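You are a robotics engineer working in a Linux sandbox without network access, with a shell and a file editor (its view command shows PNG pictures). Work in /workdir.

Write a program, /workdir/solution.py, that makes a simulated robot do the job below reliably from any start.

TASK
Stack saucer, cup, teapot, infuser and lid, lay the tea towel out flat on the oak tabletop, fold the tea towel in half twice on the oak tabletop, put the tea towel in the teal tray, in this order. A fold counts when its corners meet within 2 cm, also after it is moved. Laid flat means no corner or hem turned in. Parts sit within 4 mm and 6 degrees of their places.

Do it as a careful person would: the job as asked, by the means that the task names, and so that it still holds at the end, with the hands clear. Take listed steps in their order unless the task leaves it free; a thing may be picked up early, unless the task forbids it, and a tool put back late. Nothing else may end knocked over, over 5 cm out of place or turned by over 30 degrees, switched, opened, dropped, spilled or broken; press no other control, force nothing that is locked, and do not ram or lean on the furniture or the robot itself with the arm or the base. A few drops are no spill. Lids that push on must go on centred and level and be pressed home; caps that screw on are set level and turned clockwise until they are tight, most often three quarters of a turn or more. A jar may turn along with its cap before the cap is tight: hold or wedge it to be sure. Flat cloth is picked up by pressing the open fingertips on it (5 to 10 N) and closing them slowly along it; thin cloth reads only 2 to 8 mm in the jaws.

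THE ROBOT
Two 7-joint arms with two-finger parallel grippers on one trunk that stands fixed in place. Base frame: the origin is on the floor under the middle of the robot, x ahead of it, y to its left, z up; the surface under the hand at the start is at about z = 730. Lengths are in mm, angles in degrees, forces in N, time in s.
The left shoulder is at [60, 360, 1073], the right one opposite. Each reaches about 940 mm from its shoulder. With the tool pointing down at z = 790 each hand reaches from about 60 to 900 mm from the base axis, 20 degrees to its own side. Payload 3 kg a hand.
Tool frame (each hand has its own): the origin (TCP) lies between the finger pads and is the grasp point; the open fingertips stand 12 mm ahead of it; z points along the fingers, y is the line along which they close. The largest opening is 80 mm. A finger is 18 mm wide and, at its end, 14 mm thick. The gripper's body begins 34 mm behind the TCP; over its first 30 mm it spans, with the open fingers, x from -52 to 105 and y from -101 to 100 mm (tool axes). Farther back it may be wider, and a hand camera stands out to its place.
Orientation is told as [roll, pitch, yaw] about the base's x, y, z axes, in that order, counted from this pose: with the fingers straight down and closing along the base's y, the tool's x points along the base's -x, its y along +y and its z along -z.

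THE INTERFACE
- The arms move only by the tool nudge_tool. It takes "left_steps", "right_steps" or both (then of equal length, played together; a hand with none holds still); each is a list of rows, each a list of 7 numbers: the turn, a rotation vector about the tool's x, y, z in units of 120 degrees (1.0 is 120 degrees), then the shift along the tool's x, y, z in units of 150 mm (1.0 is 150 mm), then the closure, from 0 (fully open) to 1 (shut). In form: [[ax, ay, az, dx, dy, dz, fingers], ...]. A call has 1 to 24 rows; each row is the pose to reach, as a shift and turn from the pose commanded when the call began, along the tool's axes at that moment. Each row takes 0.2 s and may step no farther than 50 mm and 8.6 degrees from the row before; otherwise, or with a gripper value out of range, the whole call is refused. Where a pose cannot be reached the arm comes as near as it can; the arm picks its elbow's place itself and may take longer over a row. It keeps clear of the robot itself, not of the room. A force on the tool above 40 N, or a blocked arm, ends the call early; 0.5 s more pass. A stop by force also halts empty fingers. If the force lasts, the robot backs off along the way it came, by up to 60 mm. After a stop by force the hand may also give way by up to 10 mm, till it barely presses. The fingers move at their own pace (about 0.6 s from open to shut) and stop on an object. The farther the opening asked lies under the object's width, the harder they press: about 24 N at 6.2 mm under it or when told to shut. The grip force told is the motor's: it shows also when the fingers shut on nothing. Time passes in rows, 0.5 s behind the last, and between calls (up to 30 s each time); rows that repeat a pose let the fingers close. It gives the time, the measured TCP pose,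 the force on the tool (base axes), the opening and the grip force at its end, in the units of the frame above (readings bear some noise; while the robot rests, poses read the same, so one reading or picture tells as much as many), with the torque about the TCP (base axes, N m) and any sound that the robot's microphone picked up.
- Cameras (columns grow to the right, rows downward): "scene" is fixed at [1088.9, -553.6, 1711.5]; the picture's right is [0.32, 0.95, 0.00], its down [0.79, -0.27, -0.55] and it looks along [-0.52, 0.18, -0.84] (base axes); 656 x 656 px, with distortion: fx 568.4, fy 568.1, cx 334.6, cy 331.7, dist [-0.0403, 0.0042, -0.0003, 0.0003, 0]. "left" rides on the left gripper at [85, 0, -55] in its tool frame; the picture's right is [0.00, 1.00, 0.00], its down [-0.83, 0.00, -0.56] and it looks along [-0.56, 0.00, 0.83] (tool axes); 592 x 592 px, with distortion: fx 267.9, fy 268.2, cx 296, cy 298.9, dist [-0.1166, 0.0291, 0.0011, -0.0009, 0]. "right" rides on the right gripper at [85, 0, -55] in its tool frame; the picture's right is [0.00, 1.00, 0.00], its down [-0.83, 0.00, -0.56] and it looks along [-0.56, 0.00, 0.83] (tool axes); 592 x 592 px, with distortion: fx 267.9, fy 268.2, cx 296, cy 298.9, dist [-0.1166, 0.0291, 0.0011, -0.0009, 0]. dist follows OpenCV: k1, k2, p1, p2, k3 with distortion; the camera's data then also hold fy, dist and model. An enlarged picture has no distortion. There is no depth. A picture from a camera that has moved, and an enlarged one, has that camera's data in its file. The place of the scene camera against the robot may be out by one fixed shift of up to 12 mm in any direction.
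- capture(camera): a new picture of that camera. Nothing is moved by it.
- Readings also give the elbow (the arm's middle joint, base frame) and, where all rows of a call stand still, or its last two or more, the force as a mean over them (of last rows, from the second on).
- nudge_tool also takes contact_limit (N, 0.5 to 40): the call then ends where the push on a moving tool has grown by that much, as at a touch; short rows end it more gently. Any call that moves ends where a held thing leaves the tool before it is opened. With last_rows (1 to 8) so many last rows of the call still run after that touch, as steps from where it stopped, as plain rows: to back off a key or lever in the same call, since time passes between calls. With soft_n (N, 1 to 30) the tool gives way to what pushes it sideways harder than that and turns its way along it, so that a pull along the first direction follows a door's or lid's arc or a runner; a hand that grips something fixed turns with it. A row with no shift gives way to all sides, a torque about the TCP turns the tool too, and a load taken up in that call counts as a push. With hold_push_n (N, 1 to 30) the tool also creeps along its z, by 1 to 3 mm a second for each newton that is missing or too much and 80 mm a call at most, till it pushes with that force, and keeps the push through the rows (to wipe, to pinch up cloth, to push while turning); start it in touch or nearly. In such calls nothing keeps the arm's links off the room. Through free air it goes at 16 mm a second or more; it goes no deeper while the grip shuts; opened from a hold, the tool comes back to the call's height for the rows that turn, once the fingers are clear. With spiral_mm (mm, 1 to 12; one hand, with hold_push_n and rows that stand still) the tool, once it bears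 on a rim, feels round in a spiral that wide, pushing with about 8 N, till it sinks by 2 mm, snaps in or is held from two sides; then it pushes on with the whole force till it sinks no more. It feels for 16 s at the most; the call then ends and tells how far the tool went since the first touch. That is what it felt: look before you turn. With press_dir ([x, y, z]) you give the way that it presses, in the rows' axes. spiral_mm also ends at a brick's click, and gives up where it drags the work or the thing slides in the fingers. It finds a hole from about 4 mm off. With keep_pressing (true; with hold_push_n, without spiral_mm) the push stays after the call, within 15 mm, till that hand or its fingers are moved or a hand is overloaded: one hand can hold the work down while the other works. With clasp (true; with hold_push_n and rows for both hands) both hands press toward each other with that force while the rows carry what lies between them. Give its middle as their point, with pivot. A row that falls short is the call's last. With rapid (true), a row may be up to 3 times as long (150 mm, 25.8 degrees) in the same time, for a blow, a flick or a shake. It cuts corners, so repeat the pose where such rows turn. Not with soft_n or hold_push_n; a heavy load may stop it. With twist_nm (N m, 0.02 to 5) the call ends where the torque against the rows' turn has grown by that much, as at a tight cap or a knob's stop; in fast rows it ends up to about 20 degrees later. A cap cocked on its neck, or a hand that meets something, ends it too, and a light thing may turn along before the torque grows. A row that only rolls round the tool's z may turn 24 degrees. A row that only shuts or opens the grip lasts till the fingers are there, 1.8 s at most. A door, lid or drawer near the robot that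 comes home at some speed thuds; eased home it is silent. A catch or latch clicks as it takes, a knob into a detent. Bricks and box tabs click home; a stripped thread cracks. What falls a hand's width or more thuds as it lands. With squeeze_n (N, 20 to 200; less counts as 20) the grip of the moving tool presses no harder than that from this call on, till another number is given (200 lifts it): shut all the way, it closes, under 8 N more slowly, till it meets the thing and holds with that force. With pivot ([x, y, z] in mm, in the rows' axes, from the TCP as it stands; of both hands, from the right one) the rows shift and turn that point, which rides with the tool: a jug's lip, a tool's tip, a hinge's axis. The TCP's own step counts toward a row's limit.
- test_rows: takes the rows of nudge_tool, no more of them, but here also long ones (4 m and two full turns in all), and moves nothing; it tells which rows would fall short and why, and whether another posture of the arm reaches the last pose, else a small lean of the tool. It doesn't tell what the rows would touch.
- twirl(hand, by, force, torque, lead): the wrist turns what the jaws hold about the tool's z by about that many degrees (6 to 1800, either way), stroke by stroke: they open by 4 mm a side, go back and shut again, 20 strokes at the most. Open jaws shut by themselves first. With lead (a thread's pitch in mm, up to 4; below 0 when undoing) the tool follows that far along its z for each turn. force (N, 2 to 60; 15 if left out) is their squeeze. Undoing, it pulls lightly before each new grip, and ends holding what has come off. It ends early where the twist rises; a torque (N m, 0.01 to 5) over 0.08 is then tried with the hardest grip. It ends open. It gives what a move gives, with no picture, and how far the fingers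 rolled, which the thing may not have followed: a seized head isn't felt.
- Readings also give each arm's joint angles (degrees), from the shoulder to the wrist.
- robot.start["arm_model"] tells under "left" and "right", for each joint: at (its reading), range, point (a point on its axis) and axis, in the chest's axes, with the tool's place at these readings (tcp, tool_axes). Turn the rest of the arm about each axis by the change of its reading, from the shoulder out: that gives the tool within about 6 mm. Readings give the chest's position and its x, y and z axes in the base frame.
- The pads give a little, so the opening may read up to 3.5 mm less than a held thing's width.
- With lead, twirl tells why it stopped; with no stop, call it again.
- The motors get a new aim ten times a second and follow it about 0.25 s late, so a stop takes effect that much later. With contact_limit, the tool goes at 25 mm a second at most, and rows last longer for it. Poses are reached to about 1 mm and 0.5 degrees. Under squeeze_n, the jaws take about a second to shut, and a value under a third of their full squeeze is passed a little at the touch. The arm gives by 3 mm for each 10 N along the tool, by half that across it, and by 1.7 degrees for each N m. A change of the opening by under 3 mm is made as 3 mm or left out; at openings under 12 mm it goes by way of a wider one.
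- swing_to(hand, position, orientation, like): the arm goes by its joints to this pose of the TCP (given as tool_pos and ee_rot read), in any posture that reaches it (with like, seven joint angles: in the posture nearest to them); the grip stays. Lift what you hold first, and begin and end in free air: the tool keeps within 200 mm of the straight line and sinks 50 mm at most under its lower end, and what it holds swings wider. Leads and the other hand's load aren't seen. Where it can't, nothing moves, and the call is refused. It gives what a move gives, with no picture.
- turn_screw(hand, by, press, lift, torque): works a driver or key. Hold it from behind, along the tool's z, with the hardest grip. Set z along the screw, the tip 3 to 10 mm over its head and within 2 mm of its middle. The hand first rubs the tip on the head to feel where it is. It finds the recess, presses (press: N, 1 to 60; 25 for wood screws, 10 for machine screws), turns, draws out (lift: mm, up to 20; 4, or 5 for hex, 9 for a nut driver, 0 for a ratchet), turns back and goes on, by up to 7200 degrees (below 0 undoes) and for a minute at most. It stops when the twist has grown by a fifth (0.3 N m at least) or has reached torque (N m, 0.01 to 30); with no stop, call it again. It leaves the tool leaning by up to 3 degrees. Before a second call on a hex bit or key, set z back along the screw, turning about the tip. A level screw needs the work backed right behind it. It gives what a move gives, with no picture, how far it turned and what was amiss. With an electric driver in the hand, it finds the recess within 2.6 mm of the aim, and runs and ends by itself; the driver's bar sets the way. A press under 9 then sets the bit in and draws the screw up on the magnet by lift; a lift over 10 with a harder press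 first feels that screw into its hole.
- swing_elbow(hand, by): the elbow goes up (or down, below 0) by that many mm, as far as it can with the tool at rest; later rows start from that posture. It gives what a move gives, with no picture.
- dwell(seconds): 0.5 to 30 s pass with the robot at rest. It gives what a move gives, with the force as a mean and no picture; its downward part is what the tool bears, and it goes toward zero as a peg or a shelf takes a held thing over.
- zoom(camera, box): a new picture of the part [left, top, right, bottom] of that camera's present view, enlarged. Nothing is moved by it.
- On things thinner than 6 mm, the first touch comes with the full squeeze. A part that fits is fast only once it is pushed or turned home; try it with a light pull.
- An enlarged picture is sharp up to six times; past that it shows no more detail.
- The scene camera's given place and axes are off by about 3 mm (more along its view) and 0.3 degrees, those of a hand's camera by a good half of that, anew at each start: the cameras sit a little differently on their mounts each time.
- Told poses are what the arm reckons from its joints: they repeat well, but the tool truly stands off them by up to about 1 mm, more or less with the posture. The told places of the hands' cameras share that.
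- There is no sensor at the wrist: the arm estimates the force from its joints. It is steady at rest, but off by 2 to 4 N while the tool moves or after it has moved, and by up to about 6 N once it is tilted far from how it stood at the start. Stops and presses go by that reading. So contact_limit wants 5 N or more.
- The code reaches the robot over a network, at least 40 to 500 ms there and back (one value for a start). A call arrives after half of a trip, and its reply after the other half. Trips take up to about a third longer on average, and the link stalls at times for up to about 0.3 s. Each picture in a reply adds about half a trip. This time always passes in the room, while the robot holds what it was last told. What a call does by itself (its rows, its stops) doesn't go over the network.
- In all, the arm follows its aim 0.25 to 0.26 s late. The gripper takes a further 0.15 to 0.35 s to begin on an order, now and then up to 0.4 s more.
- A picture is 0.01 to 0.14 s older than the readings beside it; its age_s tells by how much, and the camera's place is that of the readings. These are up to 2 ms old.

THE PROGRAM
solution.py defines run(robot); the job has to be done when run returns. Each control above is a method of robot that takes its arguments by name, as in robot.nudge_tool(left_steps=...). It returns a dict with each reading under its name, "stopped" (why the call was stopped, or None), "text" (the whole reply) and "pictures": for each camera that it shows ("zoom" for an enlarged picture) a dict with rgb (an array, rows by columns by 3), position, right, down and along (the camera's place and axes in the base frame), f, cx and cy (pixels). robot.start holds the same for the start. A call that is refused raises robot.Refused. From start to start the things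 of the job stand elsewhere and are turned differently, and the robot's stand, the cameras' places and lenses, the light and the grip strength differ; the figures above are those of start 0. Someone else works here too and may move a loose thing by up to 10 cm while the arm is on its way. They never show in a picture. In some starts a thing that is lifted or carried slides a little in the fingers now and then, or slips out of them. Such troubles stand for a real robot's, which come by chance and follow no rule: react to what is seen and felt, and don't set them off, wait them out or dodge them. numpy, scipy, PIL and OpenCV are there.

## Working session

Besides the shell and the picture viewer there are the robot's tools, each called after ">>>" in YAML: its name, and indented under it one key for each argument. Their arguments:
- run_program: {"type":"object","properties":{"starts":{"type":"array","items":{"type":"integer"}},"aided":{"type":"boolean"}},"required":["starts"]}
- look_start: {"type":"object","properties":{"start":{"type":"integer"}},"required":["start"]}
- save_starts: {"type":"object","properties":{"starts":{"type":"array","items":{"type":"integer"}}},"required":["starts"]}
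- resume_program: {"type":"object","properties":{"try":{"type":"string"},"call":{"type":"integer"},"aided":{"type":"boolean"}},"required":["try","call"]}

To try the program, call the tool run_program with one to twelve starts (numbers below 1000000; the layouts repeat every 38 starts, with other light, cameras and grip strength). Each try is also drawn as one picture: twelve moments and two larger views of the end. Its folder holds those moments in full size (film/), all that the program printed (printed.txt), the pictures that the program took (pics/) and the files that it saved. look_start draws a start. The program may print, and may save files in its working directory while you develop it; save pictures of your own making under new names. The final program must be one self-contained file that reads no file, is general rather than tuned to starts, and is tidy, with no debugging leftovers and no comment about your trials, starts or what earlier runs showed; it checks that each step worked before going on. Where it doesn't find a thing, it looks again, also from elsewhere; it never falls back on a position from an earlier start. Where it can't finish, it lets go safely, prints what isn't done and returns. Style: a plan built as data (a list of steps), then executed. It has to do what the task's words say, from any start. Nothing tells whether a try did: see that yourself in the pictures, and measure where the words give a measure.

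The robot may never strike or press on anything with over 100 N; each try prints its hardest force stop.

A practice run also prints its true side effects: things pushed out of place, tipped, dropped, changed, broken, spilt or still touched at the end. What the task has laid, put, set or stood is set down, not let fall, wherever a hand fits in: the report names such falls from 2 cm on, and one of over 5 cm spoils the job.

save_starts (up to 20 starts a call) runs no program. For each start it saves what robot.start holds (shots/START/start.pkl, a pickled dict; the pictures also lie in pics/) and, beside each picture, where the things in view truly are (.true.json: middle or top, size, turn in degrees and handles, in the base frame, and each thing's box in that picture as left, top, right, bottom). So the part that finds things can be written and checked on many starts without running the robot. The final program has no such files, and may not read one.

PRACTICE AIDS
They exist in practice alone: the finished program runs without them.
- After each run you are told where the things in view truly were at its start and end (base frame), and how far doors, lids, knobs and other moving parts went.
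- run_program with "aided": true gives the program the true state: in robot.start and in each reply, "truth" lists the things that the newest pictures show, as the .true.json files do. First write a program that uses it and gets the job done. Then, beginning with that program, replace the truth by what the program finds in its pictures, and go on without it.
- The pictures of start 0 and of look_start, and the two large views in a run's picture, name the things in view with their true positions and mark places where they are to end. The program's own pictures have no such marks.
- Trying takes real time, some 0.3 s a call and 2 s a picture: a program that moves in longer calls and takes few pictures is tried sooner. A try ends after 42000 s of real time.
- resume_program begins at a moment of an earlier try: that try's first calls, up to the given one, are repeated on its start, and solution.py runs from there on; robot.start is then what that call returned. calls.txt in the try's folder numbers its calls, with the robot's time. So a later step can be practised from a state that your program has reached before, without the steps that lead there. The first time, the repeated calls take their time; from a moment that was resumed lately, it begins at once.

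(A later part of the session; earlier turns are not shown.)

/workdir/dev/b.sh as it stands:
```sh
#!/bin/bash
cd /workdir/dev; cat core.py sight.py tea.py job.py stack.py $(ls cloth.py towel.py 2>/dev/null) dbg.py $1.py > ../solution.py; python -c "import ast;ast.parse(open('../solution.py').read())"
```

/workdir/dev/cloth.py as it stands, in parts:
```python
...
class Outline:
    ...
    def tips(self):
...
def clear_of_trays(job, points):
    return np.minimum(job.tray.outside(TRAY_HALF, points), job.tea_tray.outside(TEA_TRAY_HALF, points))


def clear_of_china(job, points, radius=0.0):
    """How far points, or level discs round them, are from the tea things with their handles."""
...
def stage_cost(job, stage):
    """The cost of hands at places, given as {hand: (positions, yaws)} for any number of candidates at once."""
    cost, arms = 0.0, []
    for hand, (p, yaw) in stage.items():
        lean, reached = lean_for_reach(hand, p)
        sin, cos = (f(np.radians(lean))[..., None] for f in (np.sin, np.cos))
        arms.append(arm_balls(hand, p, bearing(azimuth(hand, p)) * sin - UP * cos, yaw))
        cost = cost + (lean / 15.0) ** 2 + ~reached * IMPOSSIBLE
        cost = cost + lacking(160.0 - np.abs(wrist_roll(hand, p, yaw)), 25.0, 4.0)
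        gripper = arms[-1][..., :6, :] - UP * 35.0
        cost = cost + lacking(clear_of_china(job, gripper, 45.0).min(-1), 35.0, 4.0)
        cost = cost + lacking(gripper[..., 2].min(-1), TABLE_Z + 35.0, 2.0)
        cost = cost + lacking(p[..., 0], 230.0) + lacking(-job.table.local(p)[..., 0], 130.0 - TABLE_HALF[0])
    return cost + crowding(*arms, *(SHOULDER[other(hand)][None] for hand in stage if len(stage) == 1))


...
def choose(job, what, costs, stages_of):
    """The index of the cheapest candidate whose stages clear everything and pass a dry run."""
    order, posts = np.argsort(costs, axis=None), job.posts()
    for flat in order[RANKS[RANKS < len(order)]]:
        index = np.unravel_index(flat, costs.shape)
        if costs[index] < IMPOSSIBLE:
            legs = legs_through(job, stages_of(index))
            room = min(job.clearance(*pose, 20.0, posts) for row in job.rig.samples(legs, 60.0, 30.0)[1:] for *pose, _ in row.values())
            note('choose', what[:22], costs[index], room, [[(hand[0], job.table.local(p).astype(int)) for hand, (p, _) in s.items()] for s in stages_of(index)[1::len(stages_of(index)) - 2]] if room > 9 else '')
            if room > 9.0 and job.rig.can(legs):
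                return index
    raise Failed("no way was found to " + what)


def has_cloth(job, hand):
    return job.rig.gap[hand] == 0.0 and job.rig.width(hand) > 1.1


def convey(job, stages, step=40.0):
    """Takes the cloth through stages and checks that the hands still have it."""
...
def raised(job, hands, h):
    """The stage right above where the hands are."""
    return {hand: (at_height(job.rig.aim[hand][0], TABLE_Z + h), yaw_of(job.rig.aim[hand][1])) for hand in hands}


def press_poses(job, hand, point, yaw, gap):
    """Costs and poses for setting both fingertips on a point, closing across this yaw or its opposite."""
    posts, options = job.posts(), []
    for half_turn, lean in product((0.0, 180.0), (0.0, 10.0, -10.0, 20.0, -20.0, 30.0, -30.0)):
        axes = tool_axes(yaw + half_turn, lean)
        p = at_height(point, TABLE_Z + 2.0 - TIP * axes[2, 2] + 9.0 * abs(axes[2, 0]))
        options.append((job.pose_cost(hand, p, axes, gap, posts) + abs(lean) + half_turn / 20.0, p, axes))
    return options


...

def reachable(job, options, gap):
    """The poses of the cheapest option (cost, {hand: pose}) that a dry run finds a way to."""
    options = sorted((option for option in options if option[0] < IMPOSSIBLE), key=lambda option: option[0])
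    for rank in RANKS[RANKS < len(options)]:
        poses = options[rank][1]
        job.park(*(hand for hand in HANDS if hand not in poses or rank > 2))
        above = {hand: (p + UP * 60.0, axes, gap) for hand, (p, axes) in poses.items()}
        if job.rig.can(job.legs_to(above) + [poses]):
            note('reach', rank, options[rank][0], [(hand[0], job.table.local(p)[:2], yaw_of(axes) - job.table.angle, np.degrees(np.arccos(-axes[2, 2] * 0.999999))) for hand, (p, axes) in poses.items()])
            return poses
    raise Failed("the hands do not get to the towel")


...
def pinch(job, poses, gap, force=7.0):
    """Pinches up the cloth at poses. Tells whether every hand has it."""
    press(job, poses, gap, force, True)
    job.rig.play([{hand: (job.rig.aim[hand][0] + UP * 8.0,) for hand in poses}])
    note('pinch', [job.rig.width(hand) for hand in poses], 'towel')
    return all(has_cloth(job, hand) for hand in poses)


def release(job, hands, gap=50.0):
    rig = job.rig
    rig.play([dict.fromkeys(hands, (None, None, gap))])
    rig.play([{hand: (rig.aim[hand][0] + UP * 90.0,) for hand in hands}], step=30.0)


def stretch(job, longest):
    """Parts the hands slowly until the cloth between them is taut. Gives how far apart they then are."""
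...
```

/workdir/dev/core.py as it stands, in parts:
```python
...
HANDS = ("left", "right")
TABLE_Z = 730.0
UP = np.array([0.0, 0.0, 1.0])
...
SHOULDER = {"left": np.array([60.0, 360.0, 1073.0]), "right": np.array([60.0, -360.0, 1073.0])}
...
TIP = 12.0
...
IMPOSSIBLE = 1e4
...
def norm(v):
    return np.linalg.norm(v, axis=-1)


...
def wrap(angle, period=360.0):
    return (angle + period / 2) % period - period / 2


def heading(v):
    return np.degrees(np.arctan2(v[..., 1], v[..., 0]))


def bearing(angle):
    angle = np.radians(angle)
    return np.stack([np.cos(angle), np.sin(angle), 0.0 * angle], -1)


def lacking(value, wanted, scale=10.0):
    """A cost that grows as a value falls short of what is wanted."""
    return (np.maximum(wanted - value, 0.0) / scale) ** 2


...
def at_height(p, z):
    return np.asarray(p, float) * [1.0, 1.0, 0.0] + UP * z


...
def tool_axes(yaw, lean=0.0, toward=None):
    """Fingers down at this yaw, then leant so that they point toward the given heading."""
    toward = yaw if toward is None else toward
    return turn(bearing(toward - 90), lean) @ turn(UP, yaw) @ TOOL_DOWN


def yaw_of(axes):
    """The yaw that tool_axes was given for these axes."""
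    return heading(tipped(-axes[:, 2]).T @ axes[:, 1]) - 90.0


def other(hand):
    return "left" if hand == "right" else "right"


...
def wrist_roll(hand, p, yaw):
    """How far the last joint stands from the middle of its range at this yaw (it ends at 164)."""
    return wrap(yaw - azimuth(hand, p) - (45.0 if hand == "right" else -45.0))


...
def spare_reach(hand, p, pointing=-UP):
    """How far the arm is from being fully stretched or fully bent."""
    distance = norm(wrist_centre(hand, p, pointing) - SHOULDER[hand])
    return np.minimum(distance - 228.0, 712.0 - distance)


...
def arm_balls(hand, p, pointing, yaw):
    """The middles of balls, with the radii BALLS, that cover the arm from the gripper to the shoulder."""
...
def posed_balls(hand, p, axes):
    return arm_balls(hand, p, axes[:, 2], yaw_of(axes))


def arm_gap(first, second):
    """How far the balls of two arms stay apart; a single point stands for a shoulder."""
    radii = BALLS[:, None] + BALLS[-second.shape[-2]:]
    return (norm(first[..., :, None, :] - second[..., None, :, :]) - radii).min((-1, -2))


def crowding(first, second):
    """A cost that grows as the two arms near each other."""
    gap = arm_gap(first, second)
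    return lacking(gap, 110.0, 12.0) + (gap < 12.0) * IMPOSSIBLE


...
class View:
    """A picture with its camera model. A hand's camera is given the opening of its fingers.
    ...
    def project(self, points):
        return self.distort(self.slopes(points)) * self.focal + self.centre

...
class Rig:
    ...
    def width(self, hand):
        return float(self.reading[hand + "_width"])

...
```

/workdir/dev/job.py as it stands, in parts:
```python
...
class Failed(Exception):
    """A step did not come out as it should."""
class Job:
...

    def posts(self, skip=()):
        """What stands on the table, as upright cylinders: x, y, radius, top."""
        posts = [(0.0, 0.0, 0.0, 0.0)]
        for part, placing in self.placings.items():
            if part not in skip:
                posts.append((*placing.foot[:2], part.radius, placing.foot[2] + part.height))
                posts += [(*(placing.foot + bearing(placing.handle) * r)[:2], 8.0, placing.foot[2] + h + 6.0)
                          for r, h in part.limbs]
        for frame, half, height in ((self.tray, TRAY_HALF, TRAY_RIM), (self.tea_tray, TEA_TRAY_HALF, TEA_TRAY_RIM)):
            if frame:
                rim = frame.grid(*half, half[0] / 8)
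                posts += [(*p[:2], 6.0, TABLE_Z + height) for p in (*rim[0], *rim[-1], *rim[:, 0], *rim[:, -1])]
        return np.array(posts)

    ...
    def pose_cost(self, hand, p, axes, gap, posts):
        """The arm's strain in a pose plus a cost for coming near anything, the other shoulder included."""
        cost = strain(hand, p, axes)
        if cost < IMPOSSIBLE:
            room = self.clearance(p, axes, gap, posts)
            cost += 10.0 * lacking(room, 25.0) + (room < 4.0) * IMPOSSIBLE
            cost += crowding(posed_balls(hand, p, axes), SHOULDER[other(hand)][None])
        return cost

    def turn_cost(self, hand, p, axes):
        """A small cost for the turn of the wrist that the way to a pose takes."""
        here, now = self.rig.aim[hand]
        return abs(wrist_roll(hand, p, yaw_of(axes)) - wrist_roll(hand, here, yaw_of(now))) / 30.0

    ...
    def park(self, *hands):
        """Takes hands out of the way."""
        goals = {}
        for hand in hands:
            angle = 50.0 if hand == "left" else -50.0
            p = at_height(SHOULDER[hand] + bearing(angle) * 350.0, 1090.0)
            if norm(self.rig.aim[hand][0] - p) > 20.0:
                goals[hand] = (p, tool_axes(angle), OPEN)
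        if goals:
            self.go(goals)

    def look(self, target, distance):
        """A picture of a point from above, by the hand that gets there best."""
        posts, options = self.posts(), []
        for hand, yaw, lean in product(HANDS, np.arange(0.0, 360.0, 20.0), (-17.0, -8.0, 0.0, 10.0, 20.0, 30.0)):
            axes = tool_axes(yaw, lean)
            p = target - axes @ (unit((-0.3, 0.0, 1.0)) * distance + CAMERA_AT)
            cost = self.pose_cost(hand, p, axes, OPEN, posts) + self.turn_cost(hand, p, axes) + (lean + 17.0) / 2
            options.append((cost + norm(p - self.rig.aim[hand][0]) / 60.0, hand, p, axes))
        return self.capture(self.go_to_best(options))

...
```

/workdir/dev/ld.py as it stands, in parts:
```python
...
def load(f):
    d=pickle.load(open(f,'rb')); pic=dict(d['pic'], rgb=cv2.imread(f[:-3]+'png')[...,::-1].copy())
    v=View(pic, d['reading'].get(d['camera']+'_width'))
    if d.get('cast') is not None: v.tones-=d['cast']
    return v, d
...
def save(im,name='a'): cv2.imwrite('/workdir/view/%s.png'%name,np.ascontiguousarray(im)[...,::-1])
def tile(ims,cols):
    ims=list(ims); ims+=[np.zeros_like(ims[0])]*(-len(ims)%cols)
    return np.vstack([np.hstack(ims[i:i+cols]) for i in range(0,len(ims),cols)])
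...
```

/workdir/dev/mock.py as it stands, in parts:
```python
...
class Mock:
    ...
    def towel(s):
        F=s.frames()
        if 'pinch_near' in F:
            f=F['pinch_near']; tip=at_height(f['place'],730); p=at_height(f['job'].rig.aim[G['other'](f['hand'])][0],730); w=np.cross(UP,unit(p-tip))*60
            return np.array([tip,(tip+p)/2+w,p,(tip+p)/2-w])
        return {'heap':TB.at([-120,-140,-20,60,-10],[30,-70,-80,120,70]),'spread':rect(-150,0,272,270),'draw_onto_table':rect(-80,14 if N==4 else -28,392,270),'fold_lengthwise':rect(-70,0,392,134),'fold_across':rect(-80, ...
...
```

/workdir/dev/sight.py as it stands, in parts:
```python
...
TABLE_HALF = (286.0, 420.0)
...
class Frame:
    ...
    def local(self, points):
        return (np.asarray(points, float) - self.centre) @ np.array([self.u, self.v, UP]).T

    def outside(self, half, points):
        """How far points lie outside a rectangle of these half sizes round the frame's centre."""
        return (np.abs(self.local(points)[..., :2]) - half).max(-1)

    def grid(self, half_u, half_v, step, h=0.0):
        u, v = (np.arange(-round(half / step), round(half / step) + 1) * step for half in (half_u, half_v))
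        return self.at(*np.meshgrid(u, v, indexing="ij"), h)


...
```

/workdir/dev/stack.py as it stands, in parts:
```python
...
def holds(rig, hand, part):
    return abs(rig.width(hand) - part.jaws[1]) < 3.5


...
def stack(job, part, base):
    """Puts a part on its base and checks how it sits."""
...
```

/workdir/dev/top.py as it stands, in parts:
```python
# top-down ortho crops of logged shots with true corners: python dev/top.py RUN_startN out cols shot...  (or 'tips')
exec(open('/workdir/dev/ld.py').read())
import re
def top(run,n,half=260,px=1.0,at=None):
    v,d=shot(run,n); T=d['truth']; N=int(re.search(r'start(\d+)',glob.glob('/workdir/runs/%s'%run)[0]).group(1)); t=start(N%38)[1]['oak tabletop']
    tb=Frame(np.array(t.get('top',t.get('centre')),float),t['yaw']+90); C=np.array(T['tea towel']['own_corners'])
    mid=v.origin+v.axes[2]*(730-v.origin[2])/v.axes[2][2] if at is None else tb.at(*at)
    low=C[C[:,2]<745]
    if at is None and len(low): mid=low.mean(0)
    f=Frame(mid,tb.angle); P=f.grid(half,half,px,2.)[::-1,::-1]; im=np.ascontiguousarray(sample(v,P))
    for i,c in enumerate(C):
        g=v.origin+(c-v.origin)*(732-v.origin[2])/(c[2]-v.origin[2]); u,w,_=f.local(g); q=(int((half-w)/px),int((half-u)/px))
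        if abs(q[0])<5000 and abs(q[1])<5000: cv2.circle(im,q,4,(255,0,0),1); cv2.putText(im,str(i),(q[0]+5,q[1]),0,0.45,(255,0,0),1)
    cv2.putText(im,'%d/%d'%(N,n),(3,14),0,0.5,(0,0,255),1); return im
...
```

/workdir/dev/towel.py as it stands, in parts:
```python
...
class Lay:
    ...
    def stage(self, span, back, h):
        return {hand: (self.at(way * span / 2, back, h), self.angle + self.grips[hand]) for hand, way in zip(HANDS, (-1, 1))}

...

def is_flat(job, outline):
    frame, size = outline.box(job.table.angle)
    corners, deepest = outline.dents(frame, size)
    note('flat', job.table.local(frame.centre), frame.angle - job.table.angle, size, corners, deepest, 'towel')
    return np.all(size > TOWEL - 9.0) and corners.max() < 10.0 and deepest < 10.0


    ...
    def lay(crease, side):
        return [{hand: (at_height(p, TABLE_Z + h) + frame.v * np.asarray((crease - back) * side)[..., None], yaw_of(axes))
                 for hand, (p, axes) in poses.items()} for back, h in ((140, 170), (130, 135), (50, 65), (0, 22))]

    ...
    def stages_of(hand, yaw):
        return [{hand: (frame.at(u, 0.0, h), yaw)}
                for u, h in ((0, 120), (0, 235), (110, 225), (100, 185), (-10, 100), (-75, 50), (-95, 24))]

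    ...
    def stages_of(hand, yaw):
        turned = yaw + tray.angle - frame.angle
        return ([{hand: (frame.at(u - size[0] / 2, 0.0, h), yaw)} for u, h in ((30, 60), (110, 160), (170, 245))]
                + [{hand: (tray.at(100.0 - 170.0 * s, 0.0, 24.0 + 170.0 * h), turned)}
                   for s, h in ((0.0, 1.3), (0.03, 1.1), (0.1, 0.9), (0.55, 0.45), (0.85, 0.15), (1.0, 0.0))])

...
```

```bash
cd /workdir; for d in runs/007_* runs/008_*; do echo $d; grep -hE 'hang|stretched|length' $d/log.txt | cut -c1-170; done | head -70; ls runs/008_start19/shots; grep -n 'capture scene' runs/008_start19/log.txt
```

```text
runs/007_start0
hang (along e, left of e, z) [[-14.0, -42.1, -365.0], [9.2, 27.7, -456.0], [-4.2, 31.8, -232.0], [-3.4, -7.3, -24.0]] side 1.0 flap 1
runs/007_start19
hang (along e, left of e, z) [[-59.9, -31.3, -362.0], [75.1, 17.3, -423.0], [-38.3, 4.3, -236.0], [12.8, -9.1, -29.0]] side 1.0 flap 1
runs/007_start38
hang (along e, left of e, z) [[62.6, -103.9, -352.0], [74.7, 79.4, -450.0], [14.5, -48.1, -240.0], [5.7, 5.4, -24.0]] side 1.0 flap -1
runs/007_start47
hang (along e, left of e, z) [[-85.5, 23.1, -311.0], [66.5, -35.6, -355.0], [-10.5, -2.3, -167.0], [19.2, -9.4, -36.0]] side -1.0 flap -1
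runs/007_start57
hang (along e, left of e, z) [[55.4, 54.0, -359.0], [1.3, -59.1, -418.0], [71.6, 24.1, -216.0], [12.8, 4.9, -32.0]] side 1.0 flap -1
runs/007_start9
hang (along e, left of e, z) [[78.5, -34.8, -305.0], [-8.4, -17.2, -355.0], [94.1, 18.9, -148.0], [-5.6, -3.0, -70.0]] side -1.0 flap 1
runs/008_start12
   > hang [[-289, 105, 242], [-259, 99, 463], [-286, 72, 155], [-202, 120, 78]] 0.14 1208.0 sides [223, 310, 123, 186]
length 412.0 lowest 3
   > hang [[-363, -35, 112], [-241, -151, 15], [-228, -28, 208], [-257, -56, 475]] 0.16 1205.0 sides [194, 228, 269, 378]
length 475.0 lowest 1
   > stretched [[-218, -218, 130], [-174, -352, 235], [-138, -57, 94], [-172, 130, 285]] 0.26 1027.0 sides [176, 328, 270, 384]
runs/008_start19
   > hang [[-286, 145, 246], [-300, 61, 454], [-271, 124, 156], [-216, 76, 62]] 0.12 1214.0 sides [224, 305, 119, 208]
length 428.0 lowest 3
   > hang [[-148, -125, 150], [-256, 10, 49], [-205, -114, 273], [-257, -45, 458]] 0.15 1215.0 sides [200, 261, 204, 336]
length 441.0 lowest 1
   > stretched [[-121, -166, 110], [-170, -330, 285], [-272, -18, 138], [-167, 126, 268]] 0.5 1028.0 sides [244, 359, 221, 336]
runs/008_start26
   > hang [[-350, 104, 142], [-268, 9, 78], [-278, 53, 304], [-264, 56, 420]] 0.13 1215.0 sides [140, 230, 116, 294]
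length 412.0 lowest 1
   > hang [[-216, -12, 394], [-282, -127, 362], [-293, -110, 110], [-210, -55, 146]] 0.14 1218.0 sides [136, 252, 105, 251]
length 380.0 lowest 2
   > stretched [[-115, 135, 204], [-257, 109, 169], [-264, -4, 9], [-163, 23, 2]] 0.21 1027.0 sides [148, 196, 105, 235]
runs/008_start4
   > hang [[-160, 112, 130], [-335, 86, 52], [-248, 102, 291], [-252, 77, 460]] 0.13 1216.0 sides [193, 254, 170, 344]
length 438.0 lowest 1
   > hang [[-65, -9, 2], [-290, 73, -30], [-18, -81, 1], [1, -108, 3]] 0.39 772.0 sides [241, 314, 33, 118]
length 254.0 lowest 1
   > stretched [[-65, -9, 2], [-290, 73, -30], [-18, -81, 1], [1, -108, 3]] 0.39 772.0 sides [241, 314, 33, 118]
008.pkl
008.png
011.pkl
011.png
019.pkl
019.png
022.pkl
022.png
028.pkl
028.png
029.pkl
029.png
031.pkl
031.png
034.pkl
034.png
9:#8 capture scene real=3 
23:#19 capture scene real=2 
36:#28 capture scene real=3 
40:#31 capture scene real=2 
```

```bash
cd /workdir; python - <<'E'
exec(open('dev/ld.py').read())
ims=[]
for run,ns in (('008_start19',(8,19,28)),('008_start12',(8,19,28)),('008_start4',(8,)),('008_start26',(8,))):
    fs=sorted(glob.glob('runs/%s/shots/*.pkl'%run))
    k=0
    for f in fs:
        d=pickle.load(open(f,'rb'))
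        if d.get('camera','scene')!='scene' or d['pic']['f']<400: continue
        k+=1
        if k>len(ns): break
        pic=dict(d['pic'], rgb=cv2.imread(f[:-3]+'png')[...,::-1].copy()); v=View(pic)
        C=np.array(d['truth']['tea towel']['own_corners']); q=v.project(C); c=q.mean(0); s=1.6
        im=cv2.warpAffine(v.rgb,np.array([[s,0,180-s*c[0]],[0,s,180-s*c[1]]]),(360,360),flags=cv2.INTER_CUBIC)
        for i,p in enumerate((q-c)*s+180): cv2.circle(im,(int(p[0]),int(p[1])),3,(255,0,0),1); cv2.putText(im,str(i),(int(p[0])+4,int(p[1])),0,0.45,(255,0,0),1)
        ims.append(im)
save(tile(ims,4))
E
```

```text
(no output)
```

View /workdir/view/a.png

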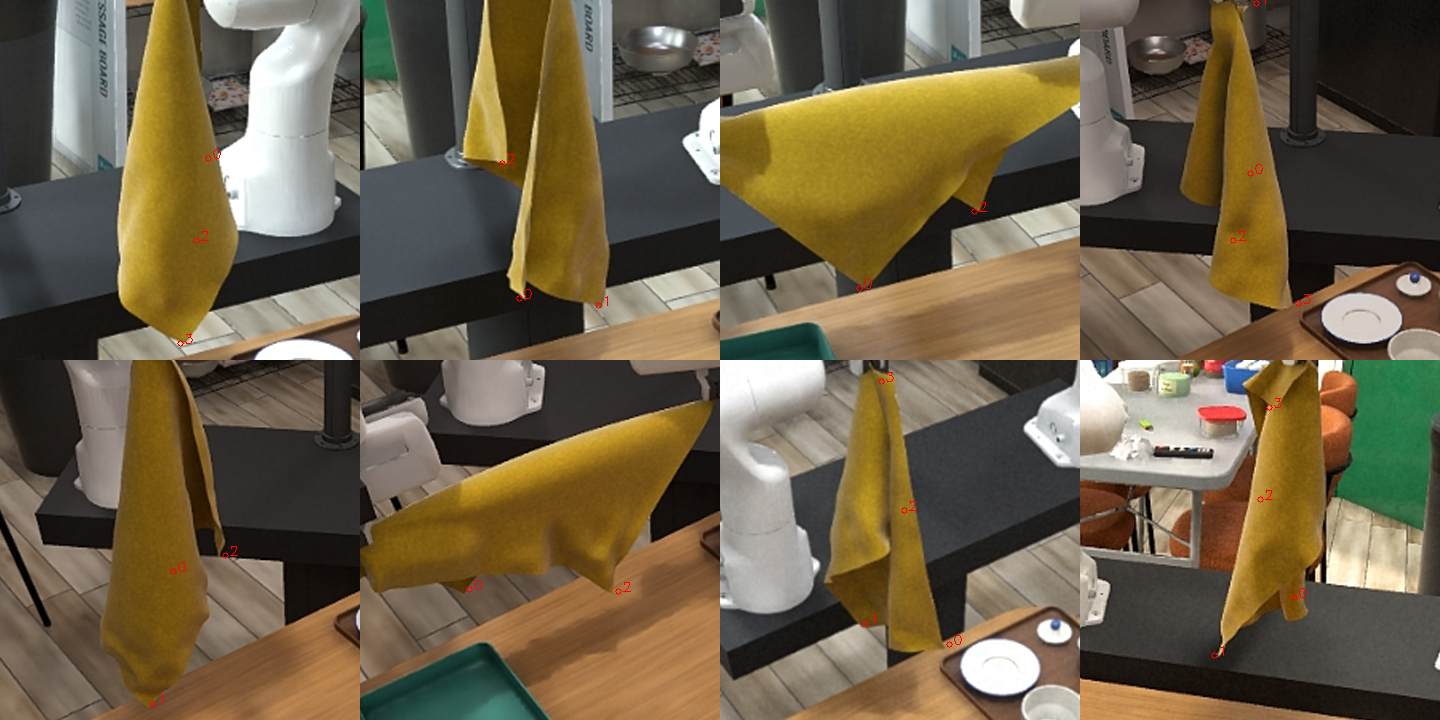

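```bash
cd /workdir; python - <<'E'
s=open('dev/cloth.py').read()
s=s.replace("""        cost = cost + lacking(gripper[..., 2].min(-1), TABLE_Z + 35.0, 2.0)
""","""        cost = cost + lacking(gripper[..., 2].min(-1), TABLE_Z + 35.0, 2.0)
        cost = cost + lacking(np.maximum(clear_of_trays(job, p), p[..., 2] - TABLE_Z - 15.0), 55.0, 1.5)
""")
s=s.replace("""lacking(-job.table.local(p)[..., 0], 130.0 - TABLE_HALF[0])""","""lacking(-job.table.local(p)[..., 0], 100.0 - TABLE_HALF[0], 2.0)""")
open('dev/cloth.py','w').write(s)
E
grep -n "TABLE_HALF =\|TRAY_HALF\b.*=\|TRAY_RIM.*=" dev/sight.py; dev/b.sh e20; cd /tmp; for n in 1 3 26 7 2 10 9 12 19 6 17 13; do python /workdir/dev/mock.py $n -v 2>&1 | grep -v '^#' | grep -E 'choose|FAILED|Trace|Error|state' | cut -c1-170 | (head -2; tail -1); done
```

```text
5:TABLE_HALF = (286.0, 420.0)
6:TRAY_HALF = (125.0, 91.0)
7:TRAY_RIM = 35.0
9:TEA_TRAY_HALF = (175.0, 120.0)
10:TEA_TRAY_RIM = 14.0
   > choose lay the towel down 1202.45 -1.43 
   > choose lay the towel down 1294.31 -3.66 
   > choose lay the towel down 33.65 19.00 (((l [4.0, 210.0, 278.0]) (r [-381.0, -11.0, 278.0])) ((l [130.0, -8.0, 20.0]) (r [-254.0, -231.0, 20.0])))
   > choose lay the towel down 33.71 19.00 (((l [4.0, 210.0, 278.0]) (r [-381.0, -11.0, 278.0])) ((l [130.0, -8.0, 20.0]) (r [-254.0, -231.0, 20.0])))
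   > choose lay the towel down 56.34 21.11 (((l [-255.0, 163.0, 278.0]) (r [189.0, 163.0, 278.0])) ((l [-255.0, -90.0, 20.0]) (r [189.0, -89.0, 20.0])))
   > choose lay the towel down 76.87 21.28 (((l [-255.0, 163.0, 278.0]) (r [189.0, 163.0, 278.0])) ((l [-255.0, -90.0, 20.0]) (r [189.0, -89.0, 20.0])))
   > choose lay the towel down 36.92 25.74 (((l [4.0, 210.0, 278.0]) (r [-381.0, -11.0, 278.0])) ((l [130.0, -8.0, 20.0]) (r [-254.0, -231.0, 20.0])))
   > choose lay the towel down 37.31 25.60 (((l [4.0, 210.0, 278.0]) (r [-381.0, -11.0, 278.0])) ((l [130.0, -8.0, 20.0]) (r [-254.0, -231.0, 20.0])))
   > choose lay the towel down 190.47 9.76 (((l [116.0, 197.0, 278.0]) (r [-313.0, 82.0, 278.0])) ((l [181.0, -47.0, 20.0]) (r [-247.0, -162.0, 20.0])))
   > choose lay the towel down 209.54 8.76 
   > choose lay the towel down 61.75 19.00 (((l [4.0, 180.0, 278.0]) (r [-381.0, -41.0, 278.0])) ((l [130.0, -38.0, 20.0]) (r [-254.0, -261.0, 20.0])))
   > choose lay the towel down 84.34 17.80 (((l [115.0, 57.0, 405.0]) (r [115.0, -207.0, 405.0])) ((l [-265.0, 57.0, 20.0]) (r [-265.0, -207.0, 20.0])))
   > choose lay the towel down 151.52 13.45 (((l [116.0, 197.0, 278.0]) (r [-313.0, 82.0, 278.0])) ((l [181.0, -47.0, 20.0]) (r [-247.0, -162.0, 20.0])))
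   > choose lay the towel down 174.36 13.20 (((l [116.0, 197.0, 278.0]) (r [-313.0, 82.0, 278.0])) ((l [181.0, -47.0, 20.0]) (r [-247.0, -162.0, 20.0])))
   > choose lay the towel down 214.38 9.61 (((l [189.0, -163.0, 278.0]) (r [-255.0, -163.0, 278.0])) ((l [189.0, 89.0, 20.0]) (r [-255.0, 89.0, 20.0])))
   > choose lay the towel down 172.63 17.93 (((l [87.0, 152.0, 278.0]) (r [-342.0, 37.0, 278.0])) ((l [152.0, -92.0, 20.0]) (r [-276.0, -207.0, 20.0])))
   > choose lay the towel down 56.80 19.00 (((l [4.0, 210.0, 278.0]) (r [-381.0, -11.0, 278.0])) ((l [130.0, -8.0, 20.0]) (r [-254.0, -231.0, 20.0])))
   > choose lay the towel down 56.86 19.00 (((l [4.0, 210.0, 278.0]) (r [-381.0, -11.0, 278.0])) ((l [130.0, -8.0, 20.0]) (r [-254.0, -231.0, 20.0])))
   > choose lay the towel down 102.93 15.86 (((l [-255.0, 103.0, 278.0]) (r [189.0, 103.0, 278.0])) ((l [-255.0, -150.0, 20.0]) (r [189.0, -150.0, 20.0])))
   > choose lay the towel down 84.80 18.24 (((l [-255.0, 103.0, 278.0]) (r [189.0, 103.0, 278.0])) ((l [-255.0, -150.0, 20.0]) (r [189.0, -150.0, 20.0])))
   > choose lay the towel down 36.92 25.74 (((l [4.0, 210.0, 278.0]) (r [-381.0, -11.0, 278.0])) ((l [130.0, -8.0, 20.0]) (r [-254.0, -231.0, 20.0])))
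   > choose lay the towel down 37.31 25.60 (((l [4.0, 210.0, 278.0]) (r [-381.0, -11.0, 278.0])) ((l [130.0, -8.0, 20.0]) (r [-254.0, -231.0, 20.0])))
   > choose lay the towel down 147.33 0.56 
   > choose lay the towel down 155.38 0.09 
```

```bash
cd /workdir; sed -n 1,175p old/towel1.py
```

```text
# ---------------------------------------------------------------- laying the towel out

DIAGONAL = 456.0


def candidate(index, shape, stage):
    """One candidate's stage out of a stage of many."""
    return {hand: (np.broadcast_to(p, (*shape, 3))[index], np.broadcast_to(yaw, shape)[index])
            for hand, (p, yaw) in stage.items()}


def pinching_cost(job, hand, points, spread):
    """A cost for how badly a hand could pinch at points that may turn out so far from these."""
    return (lacking(spare_reach(hand, at_height(points, TABLE_Z + 14.0)), spread + 10.0)
            + lacking(clear_of_trays(job, points), spread + 30.0)
            + lacking(-job.table.outside(TABLE_HALF, points), spread + 10.0)
            + lacking(clear_of_china(job, points), spread + 90.0))


def trail(job, holder):
    """Lets the towel hang from one hand and lays its lowest corner out for the other. Gives where that should be."""
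    free = other(holder)
    tip = job.table.grid(240.0, 160.0, 40.0)[:, :, None, None]
    angle, low = np.arange(0.0, 360.0, 15.0)[:, None], np.array([70.0, 160.0, 250.0])[:, None]
    way = bearing(angle)
    start, end = tip - way * 90.0 + UP * (DIAGONAL + 25.0), tip + way * (DIAGONAL - 0.75 * low) + UP * low
    stages = [{holder: (p, angle + 180.0)} for p in (start, end)]
    costs = pinching_cost(job, free, tip, 60.0) + pinching_cost(job, free, tip + way * 100.0, 20.0) / 2
    costs = costs + stage_cost(job, stages[0]) + stage_cost(job, {**stages[1], free: (tip + UP * 14.0, angle)})
    costs = costs + stage_cost(job, {**stages[1], free: (tip + UP * 200.0, angle)}) / 2
    for distance in np.arange(-90.0, 400.0, 60.0):
        under = tip + way * distance
        costs = costs + lacking(clear_of_china(job, under), 90.0) + lacking(clear_of_trays(job, under), 50.0, 40.0)
    lift = raised(job, [holder], DIAGONAL + 25.0)
    index = choose(job, "lay out a corner", costs, lambda i: [lift] + [candidate(i, costs.shape, s) for s in stages])
    convey(job, [lift, candidate(index, costs.shape, stages[0])])
    convey(job, [candidate(index, costs.shape, stages[1])], step=30.0)
    return np.broadcast_to(tip, (*costs.shape, 3))[index]


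def pinch_near(job, hand, place, fitness):
    """Looks at a place and pinches the tip there that a function rates best, while the other hand holds on."""
    for _ in range(3):
        outline = Outline([job.look(place, 300.0, [hand])], job.table)
        tips = sorted(((fitness(tip), tip) for tip in outline.tips()), key=lambda pair: pair[0])
        note('tips', outline, [(cost, job.table.local(tip.point), tip.angle) for cost, tip in tips[:3]], 'towel')
        if not tips or tips[0][0] > 1000.0:
            place = min(outline.rim, key=lambda point: fitness(Tip(point, 90.0, [])))
        elif pinch_tip(job, [hand], tips[:1], beside=True):
            return True
    return False


def plan_crown(job, span):
    """Plans laying the stretched diagonal down so that the two other corners trail to one side."""
    grid = job.table.grid(320.0, 200.0, 40.0)[:-4, :, None, None]
    angle, side = np.arange(0.0, 360.0, 15.0)[:, None], np.array([1.0, -1.0])
    along, aside = bearing(angle), bearing(angle + 90.0 * side)
    end, near, far = grid + along * (DIAGONAL - 15.0), grid + along * 135.0 + aside * 190.0, grid + along * 305.0 + aside * 190.0
    costs, plans = [], []
    for keeper in HANDS:
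        free, up = other(keeper), aside * 220.0 + UP * 255.0
        slack = along * (DIAGONAL - span) / 2
        stages = [facing({keeper: grid + up + slack, free: grid + along * DIAGONAL + up - slack}),
                  facing({keeper: grid + up, free: end + up}),
                  {keeper: (grid + UP * 45.0, heading(near - grid)), free: (end + UP * 45.0, angle + 180.0)}]
        cost = pinching_cost(job, free, near, 40.0) + stage_cost(job, stages[1]) + stage_cost(job, stages[2])
        cost = cost + stage_cost(job, facing({keeper: grid + up / 2, free: end + up / 2}))
        cost = cost + stage_cost(job, facing({keeper: grid + UP * 45.0, free: near + UP * 14.0}))
        cost = cost + lacking(-job.table.outside(TABLE_HALF, end), 20.0) + lacking(clear_of_trays(job, end), 20.0, 20.0)
        cost = cost + lacking(-job.table.outside(TABLE_HALF, grid), 0.0, 20.0) + lacking(clear_of_trays(job, far), 0.0, 30.0)
        for point in (*np.linspace(grid, end, 5), near, far, near + aside * 40.0, far + aside * 40.0):
            cost = cost + lacking(clear_of_china(job, point), 70.0, 5.0) + lacking(clear_of_trays(job, point), 0.0, 40.0)
        costs.append(cost)
        plans.append(stages)
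    costs = np.array(costs)
    lift = {**raised(job, HANDS, 0.0)}
    lift = {hand: (at_height(p, max(job.rig.aim[hand][0][2], TABLE_Z + 140.0)), yaw) for hand, (p, yaw) in lift.items()}

    def stages_of(index):
        return [lift] + [candidate(index[1:], costs.shape[1:], stage) for stage in plans[index[0]]]

    index = choose(job, "lay the towel down by its diagonal", costs, stages_of)
    return HANDS[index[0]], stages_of(index), np.broadcast_to(near, (*costs.shape, 3))[index]


def take_diagonal(job, outline):
    """Hands the towel from lowest corner to lowest corner until its diagonal is held. Gives the plan to go on with."""
    tips = [(tip.angle / 5.0 - norm(tip.point - outline.middle) / 5.0, tip) for tip in outline.tips()]
    holder = pinch_tip(job, HANDS, tips + [(100.0, Tip(outline.middle, 0.0, [(outline.middle, 0.0), (outline.middle, 90.0)]))])
    if holder is None:
        raise Failed("the towel was not gripped")
    for _ in range(6):
        free, place = other(holder), trail(job, holder)
        held = job.rig.aim[holder][0]
        away = unit(at_height(place - held, 0.0))
        if not pinch_near(job, free, place, lambda tip: (place - tip.point) @ away + IMPOSSIBLE * ((tip.point - held) @ away < 120.0)):
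            job.park(free)
            continue
        span = min(norm(job.rig.aim[free][0] - held), DIAGONAL - 20.0) - 15.0
        keeper, stages, corner = plan_crown(job, span)
        convey(job, stages[:2])
        if stretch(job, DIAGONAL + 24.0) > DIAGONAL - 24.0 and all(has_cloth(job, hand) for hand in HANDS):
            return keeper, stages[2:], corner
        if not has_cloth(job, free):
            holder, free = free, holder
        release(job, [holder])
        job.park(holder)
        holder = free
    raise Failed("the towel's corners were not found")


def take_short_edge(job, outline):
    """From any heap, gets the two corners of a short edge into the hands."""
    keeper, stages, corner = take_diagonal(job, outline)
    convey(job, stages, step=30.0)
    release(job, [other(keeper)])
    held = job.rig.aim[keeper][0]

    def fitness(tip):
        return norm(tip.point - corner) + IMPOSSIBLE * (not 150.0 < norm(tip.point - held) < 300.0)

    if not pinch_near(job, other(keeper), corner, fitness):
        raise Failed("the towel's second corner was not gripped")


def lane(job):
    """The line between the trays, as a place along the table's v, that the towel is best laid along."""
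    lines = job.table.at(np.linspace(-270.0, 120.0, 14), np.arange(-120.0, 120.0, 2.0)[:, None])
    costs = lacking(clear_of_trays(job, lines).min(1), TOWEL[1] / 2 + 45.0, 20.0)
    costs += lacking(clear_of_trays(job, lines).min(1), TOWEL[1] / 2 + 10.0, 1.0)
    reach = [lacking(spare_reach(hand, lines[:, end] + UP * 14.0), 5.0, 6.0) for hand in HANDS for end in (1, -2)]
    return job.table.local(lines[np.argmin(costs + np.minimum(reach[0] + reach[3], reach[1] + reach[2])), 0])[1]


def spread(job):
    """Draws the towel by its two held corners onto the table and lets them drop over the near edge."""
    span = min(norm(job.rig.aim["left"][0] - job.rig.aim["right"][0]), 215.0)
    ends, shifts = np.array([-345.0, -325.0, -305.0, -290.0])[:, None], np.array([0.0, -15.0, -30.0, -45.0, -60.0])
    middles = lane(job) + shifts

    def lay(end, middle, width):
        return [facing({hand: job.table.at(end + du, middle + side * width / 2, h) for hand, side in zip(HANDS, (1, -1))})
                for du, h in ((390, 400), (380, 350), (290, 270), (130, 160), (55, 105), (15, 50), (0, 28))]

    lift = raised(job, HANDS, 200.0)
    costs = sum(stage_cost(job, stage) for stage in lay(ends, middles, 235.0)[-3:]) / 2 + (ends - ends[0]) / 2 - shifts / 2
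    costs += lacking(clear_of_trays(job, job.table.at(-100.0, middles)), TOWEL[1] / 2 + 10.0, 2.0)
    i, j = choose(job, "spread the towel", costs, lambda i: [lift] + lay(ends[i[0], 0], middles[i[1]], 235.0))
    convey(job, [lift, lay(ends[i, 0], middles[j], span)[0]])
    width = stretch(job, 290.0)
    if not 190.0 < width < 285.0:
        raise Failed("the hands did not have a short edge of the towel")
    convey(job, lay(ends[i, 0], middles[j], width - 6.0), step=30.0)
    release(job, HANDS, 60.0)
    job.towel = job.table.at(ends[i, 0] + 190.0, middles[j])


def drag(job, point, shift, yaw):
    """Slides the towel by a point near its leading edge, with the open fingertips pressed on it."""
    options = []
    for hand in HANDS:
        cost, p, axes = press_pose(job, hand, point + shift, yaw, OPEN)
        start = at_height(point, p[2])
        options.append((cost + job.pose_cost(hand, start, axes, OPEN, job.posts()), hand, start, axes))
    cost, hand, p, axes = min(options, key=lambda option: option[0])
    job.park(other(hand))
    press(job, {hand: (p, axes)}, OPEN, 4.0, False)
    job.rig.move(hand, (job.rig.aim[hand][0] + shift,), (), step=12.0, hold_push_n=4.0, press_dir=[float(x) for x in -axes[2]])
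    release(job, [hand], OPEN)
    job.towel = job.towel + shift
```

```bash
cd /workdir; cp dev/towel.py old/towel2.py; python - <<'E'
s=open('dev/job.py').read()
s=s.replace('''    def posts(self, skip=()):''','''    def holds(self, hand):
        return self.rig.gap[hand] == 0.0 and self.rig.width(hand) > 1.1

    def free_hands(self):
        return [hand for hand in HANDS if not self.holds(hand)]

    def posts(self, skip=()):''')
s=s.replace('''        """The arm's strain in a pose plus a cost for coming near anything, the other shoulder included."""''','''        """The arm's strain in a pose plus a cost for coming near anything, the other arm included if it is busy."""''')
s=s.replace('''            cost += crowding(posed_balls(hand, p, axes), SHOULDER[other(hand)][None])
''','''            arm = posed_balls(other(hand), *self.rig.aim[other(hand)])
            cost += crowding(posed_balls(hand, p, axes), arm if self.holds(other(hand)) else arm[-1:])
''')
s=s.replace('''        """Takes hands out of the way."""
        goals = {}
        for hand in hands:
''','''        """Takes those of these hands that are free out of the way."""
        goals = {}
        for hand in hands:
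''')
s=s.replace("            if norm(self.rig.aim[hand][0] - p) > 20.0:","            if not self.holds(hand) and norm(self.rig.aim[hand][0] - p) > 20.0:")
s=s.replace("product(HANDS, np.arange(0.0, 360.0, 20.0), (-17.0,","product(self.free_hands(), np.arange(0.0, 360.0, 20.0), (-17.0,")
open('dev/job.py','w').write(s)

s=open('dev/cloth.py').read()
s=s.replace('''def has_cloth(job, hand):
    return job.rig.gap[hand] == 0.0 and job.rig.width(hand) > 1.1


''','')
s=s.replace('has_cloth(job, hand)','job.holds(hand)')
a=s.index('def press_poses'); b=s.index('def reachable')
s=s[:a]+'''def press_poses(job, hand, ways, gap):
    """Costs and poses for setting both fingertips on the cloth, from ways to do so: a cost, the middle and the yaw."""
    posts, options = job.posts(), []
    for (extra, point, yaw), half_turn, lean in product(ways, (0.0, 180.0), (0.0, 10.0, -10.0, 20.0, -20.0, 30.0, -30.0)):
        axes = tool_axes(yaw + half_turn, lean)
        p = at_height(point, TABLE_Z + 2.0 - TIP * axes[2, 2] + 9.0 * abs(axes[2, 0]))
        cost = extra + job.pose_cost(hand, p, axes, gap, posts) + abs(lean)
        if cost < IMPOSSIBLE:
            options.append((cost + job.turn_cost(hand, p, axes) / 4, {hand: (p, axes)}))
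    return options


def press_pairs(job, ways, gap):
    """The same for both hands at once, from each hand's ways."""
    options = [press_poses(job, hand, ways[hand], gap) for hand in HANDS]
    if not all(options):
        return []
    left, right = (np.array([posed_balls(hand, *poses[hand]) for _, poses in some]) for hand, some in zip(HANDS, options))
    crowds = crowding(left[:, None], right) / 2
    return [(a[0] + b[0] + crowd, {**a[1], **b[1]})
            for (a, b), crowd in zip(product(*options), crowds.ravel()) if crowd < IMPOSSIBLE / 2]


'''+s[b:]
s=s.replace('''def release(job, hands, gap=50.0):
    rig = job.rig
''','''def release(job, hands, gap=50.0):
    rig = job.rig
    if not hands:
        return
''')
s=s.replace('''[[(hand[0], job.table.local(p).astype(int)) for hand, (p, _) in s.items()] for s in stages_of(index)[1::len(stages_of(index)) - 2]] if room > 9 else '')''','''[(hand[0], job.table.local(p).astype(int), int(wrap(y - job.table.angle))) for hand, (p, y) in stages_of(index)[-1].items()] if room > 9 else '')''')
open('dev/cloth.py','w').write(s)

s=open('dev/towel.py').read()
a=s.index('def is_flat')
new='''

# ---------------------------------------------------------------- laying the towel out

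SHORT_SPAN = 295.0
CROWN = ((290.0, 290.0), (280.0, 238.0), (160.0, 185.0), (0.0, 105.0))
SPREAD = ((405.0, 425.0), (400.0, 392.0), (280.0, 320.0), (125.0, 170.0), (50.0, 100.0), (15.0, 50.0), (0.0, 28.0))


def pinching_cost(job, hand, points, spread):
    """A cost for how badly a hand could pinch at points that may turn out so far from these."""
    return (lacking(spare_reach(hand, at_height(points, TABLE_Z + 14.0)), spread)
            + lacking(clear_of_trays(job, points), spread + 30.0)
            + lacking(-job.table.outside(TABLE_HALF, points), spread + 10.0)
            + lacking(clear_of_china(job, points), spread + 70.0))


class Lays:
    """Ways for both hands to lay the towel down, moving square to the line between them with the cloth trailing.

    Each has the middle between the hands at its end, the heading from the left hand to the right one, and each
    hand's yaw against that line.
    """

    def __init__(self, *fields):
        self.fields = np.broadcast_arrays(*fields)
        self.x, self.y, self.angle, *self.grips = self.fields

    def __getitem__(self, index):
        return Lays(*(field[index] for field in self.fields))

    def at(self, along, back, h=0.0):
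        middle = np.stack([self.x, self.y, np.full_like(self.x, TABLE_Z + h)], -1)
        return middle + bearing(self.angle) * along + bearing(self.angle + 90.0) * back

    def stages(self, span, path):
        return [{hand: (self.at(way * span / 2, back, h), self.angle + grip)
                 for hand, way, grip in zip(HANDS, (-1, 1), self.grips)} for back, h in path]


def lays_over(job, us, vs, angles):
    u, v, angle = (x.ravel() for x in np.meshgrid(us, vs, angles))
    return Lays(*job.table.at(u, v).T[:2], job.table.angle + angle, 0.0, 0.0)


def best_lay(job, what, lays, costs, span, path):
    """Chooses among lays with their costs, and with yaws that twist the cloth in the fingers little."""
    aim = job.rig.aim
    line = heading(aim["right"][0] - aim["left"][0])
    best = np.argsort(costs + sum(lacking(spare_reach(hand, p), -60.0) for stage in lays.stages(span, path[::3])
                                  for hand, (p, _) in stage.items()))[:150, None, None]
    twists = np.meshgrid(*[np.arange(-90.0, 91.0, 30.0)] * 2)
    lays = Lays(*lays[best].fields[:3], *(yaw_of(aim[hand][1]) - line + twist for hand, twist in zip(HANDS, twists)))
    stages = lays.stages(span, path)
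    costs = costs[best] + sum((twist / 20.0) ** 2 for twist in twists) + sum(stage_cost(job, stage) for stage in stages) / 3
    for hand in HANDS:
        roll = wrist_roll(hand, *stages[0][hand]) - wrist_roll(hand, aim[hand][0], yaw_of(aim[hand][1]))
        costs += IMPOSSIBLE * (np.abs(roll) > 190.0)
    lift = raised(job, HANDS, 200.0)
    return lays[choose(job, what, costs, lambda index: [lift] + lays[index].stages(span, path))]


def hang_taut(job, lay, path, longest):
    """Lifts the towel to the start of a path and pulls it taut. Gives how far apart the hands then are."""
    span = norm(job.rig.aim["left"][0] - job.rig.aim["right"][0])
    convey(job, [raised(job, HANDS, 200.0)] + lay.stages(max(min(span, longest - 70.0), 200.0), path[:1]))
    return stretch(job, longest)


def across_line(pinches, line):
    """Ways to pinch, with a cost where the pleat would not run along a line."""
    return [(cost + 12.0 * np.sin(np.radians(yaw - heading(line))) ** 2, point, yaw) for cost, point, yaw in pinches]


def take_two(job, pairs):
    """Pinches the best of some pairs (cost, tip, tip) with both hands. Tells whether they got to one."""
    options = []
    for cost, *tips in pairs:
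        for order in (tips, tips[::-1]):
            ways = {hand: across_line(tip.pinches, tips[1].point - tips[0].point) for hand, tip in zip(HANDS, order)}
            turned = abs(wrap(heading(order[1].point - order[0].point) - job.table.angle + 90.0))
            options += [(cost + more + lacking(110.0, turned, 5.0), poses) for more, poses in press_pairs(job, ways, 40.0)]
    try:
        poses = reachable(job, [option for option in options if option[0] < 300.0], 40.0)
    except Failed:
        return False
    if not pinch(job, poses, 40.0):
        raise Failed("the towel was not gripped by both hands")
    return True


def shift_tip(job, outline, tips):
    """Draws one of two tips to where both hands can take the pair."""
    places = job.table.grid(260.0, 170.0, 20.0).reshape(-1, 3)
    options = []
    for (moved, staying), hand in product((tips, tips[::-1]), HANDS):
        apart = norm(places - staying.point)
        yaw = heading(places - staying.point)
        costs = pinching_cost(job, hand, places, 15.0) + pinching_cost(job, other(hand), staying.point, 0.0) / 10
        costs += lacking(apart, 270.0) + lacking(370.0, apart) + norm(places - moved.point) / 50.0
        costs += lacking(arm_gap(arm_balls(hand, places + UP * 14.0, -UP, yaw),
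                                 arm_balls(other(hand), staying.point + UP * 14.0, -UP, yaw)), 70.0)
        for mover in HANDS:
            total = costs + pinching_cost(job, mover, places, 0.0)
            for cost, poses in press_poses(job, mover, moved.pinches, 40.0):
                p, axes = poses[mover]
                place = places[np.argmin(total)]
                swing = np.clip(wrap(heading(place - outline.middle) - heading(moved.point - outline.middle)), -90.0, 90.0)
                stages = [{mover: (at_height(q, TABLE_Z + h), yaw_of(axes) + turned)}
                          for q, h, turned in ((p, 70.0, 0.0), (place, 70.0, swing), (place, 22.0, swing))]
                options.append((total.min() + cost + sum(stage_cost(job, stage) for stage in stages), poses, stages))
    poses = reachable(job, options, 40.0)
    if not pinch(job, poses, 40.0):
        raise Failed("the towel was not gripped")
    convey(job, next(stages for _, some, stages in options if some is poses), step=30.0)
    release(job, list(poses))


def lay_crown(job):
    """Pulls two far-apart tips taut and trails the corners that hang between them on the table.

    Gives the hand that is to keep its hold and where the corner next to that should lie.
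    """
    lays = lays_over(job, np.arange(-100.0, 161.0, 26.0), np.arange(-160.0, 61.0, 20.0), np.arange(-150.0, -29.0, 15.0))
    lays = Lays(*lays.fields)
    return lays


'''
E
grep -n "def grid" -A6 dev/sight.py; grep -n "class Frame" -A28 dev/sight.py | head -40; grep -n "hover(\|look(" dev/stack.py
```

```text
32:    def grid(self, half_u, half_v, step, h=0.0):
33-        u, v = (np.arange(-round(half / step), round(half / step) + 1) * step for half in (half_u, half_v))
34-        return self.at(*np.meshgrid(u, v, indexing="ij"), h)
35-
36-
37-def tealness(view):
38-    return ramp(-view.tones[..., 0], 0.2, 0.4) * ramp(view.tones[..., 1], -0.3, -0.15)
14:class Frame:
15-    """A level frame on the tabletop: u along its heading, v to the left of that, h up."""
16-
17-    def __init__(self, centre, angle):
18-        self.centre, self.angle = at_height(centre, TABLE_Z), float(angle)
19-        self.u, self.v = bearing(angle), bearing(angle + 90)
20-
21-    def at(self, u, v, h=0.0):
22-        u, v, h = (np.asarray(x, float)[..., None] for x in (u, v, h))
23-        return self.centre + u * self.u + v * self.v + h * UP
24-
25-    def local(self, points):
26-        return (np.asarray(points, float) - self.centre) @ np.array([self.u, self.v, UP]).T
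27-
28-    def outside(self, half, points):
29-        """How far points lie outside a rectangle of these half sizes round the frame's centre."""
30-        return (np.abs(self.local(points)[..., :2]) - half).max(-1)
31-
32-    def grid(self, half_u, half_v, step, h=0.0):
33-        u, v = (np.arange(-round(half / step), round(half / step) + 1) * step for half in (half_u, half_v))
34-        return self.at(*np.meshgrid(u, v, indexing="ij"), h)
35-
36-
37-def tealness(view):
38-    return ramp(-view.tones[..., 0], 0.2, 0.4) * ramp(view.tones[..., 1], -0.3, -0.15)
39-
40-
41-def woodness(view):
42-    return ramp(view.tones[..., 0] + view.tones[..., 1], 0.3, 0.52) * ramp(view.tones[..., 2], 3.6, 4.0)
25:    job.hover(guess.at(part.height), HOVER, [hand], last)
47:        views.append(job.look(at_height(place, TABLE_Z), 330.0))
```

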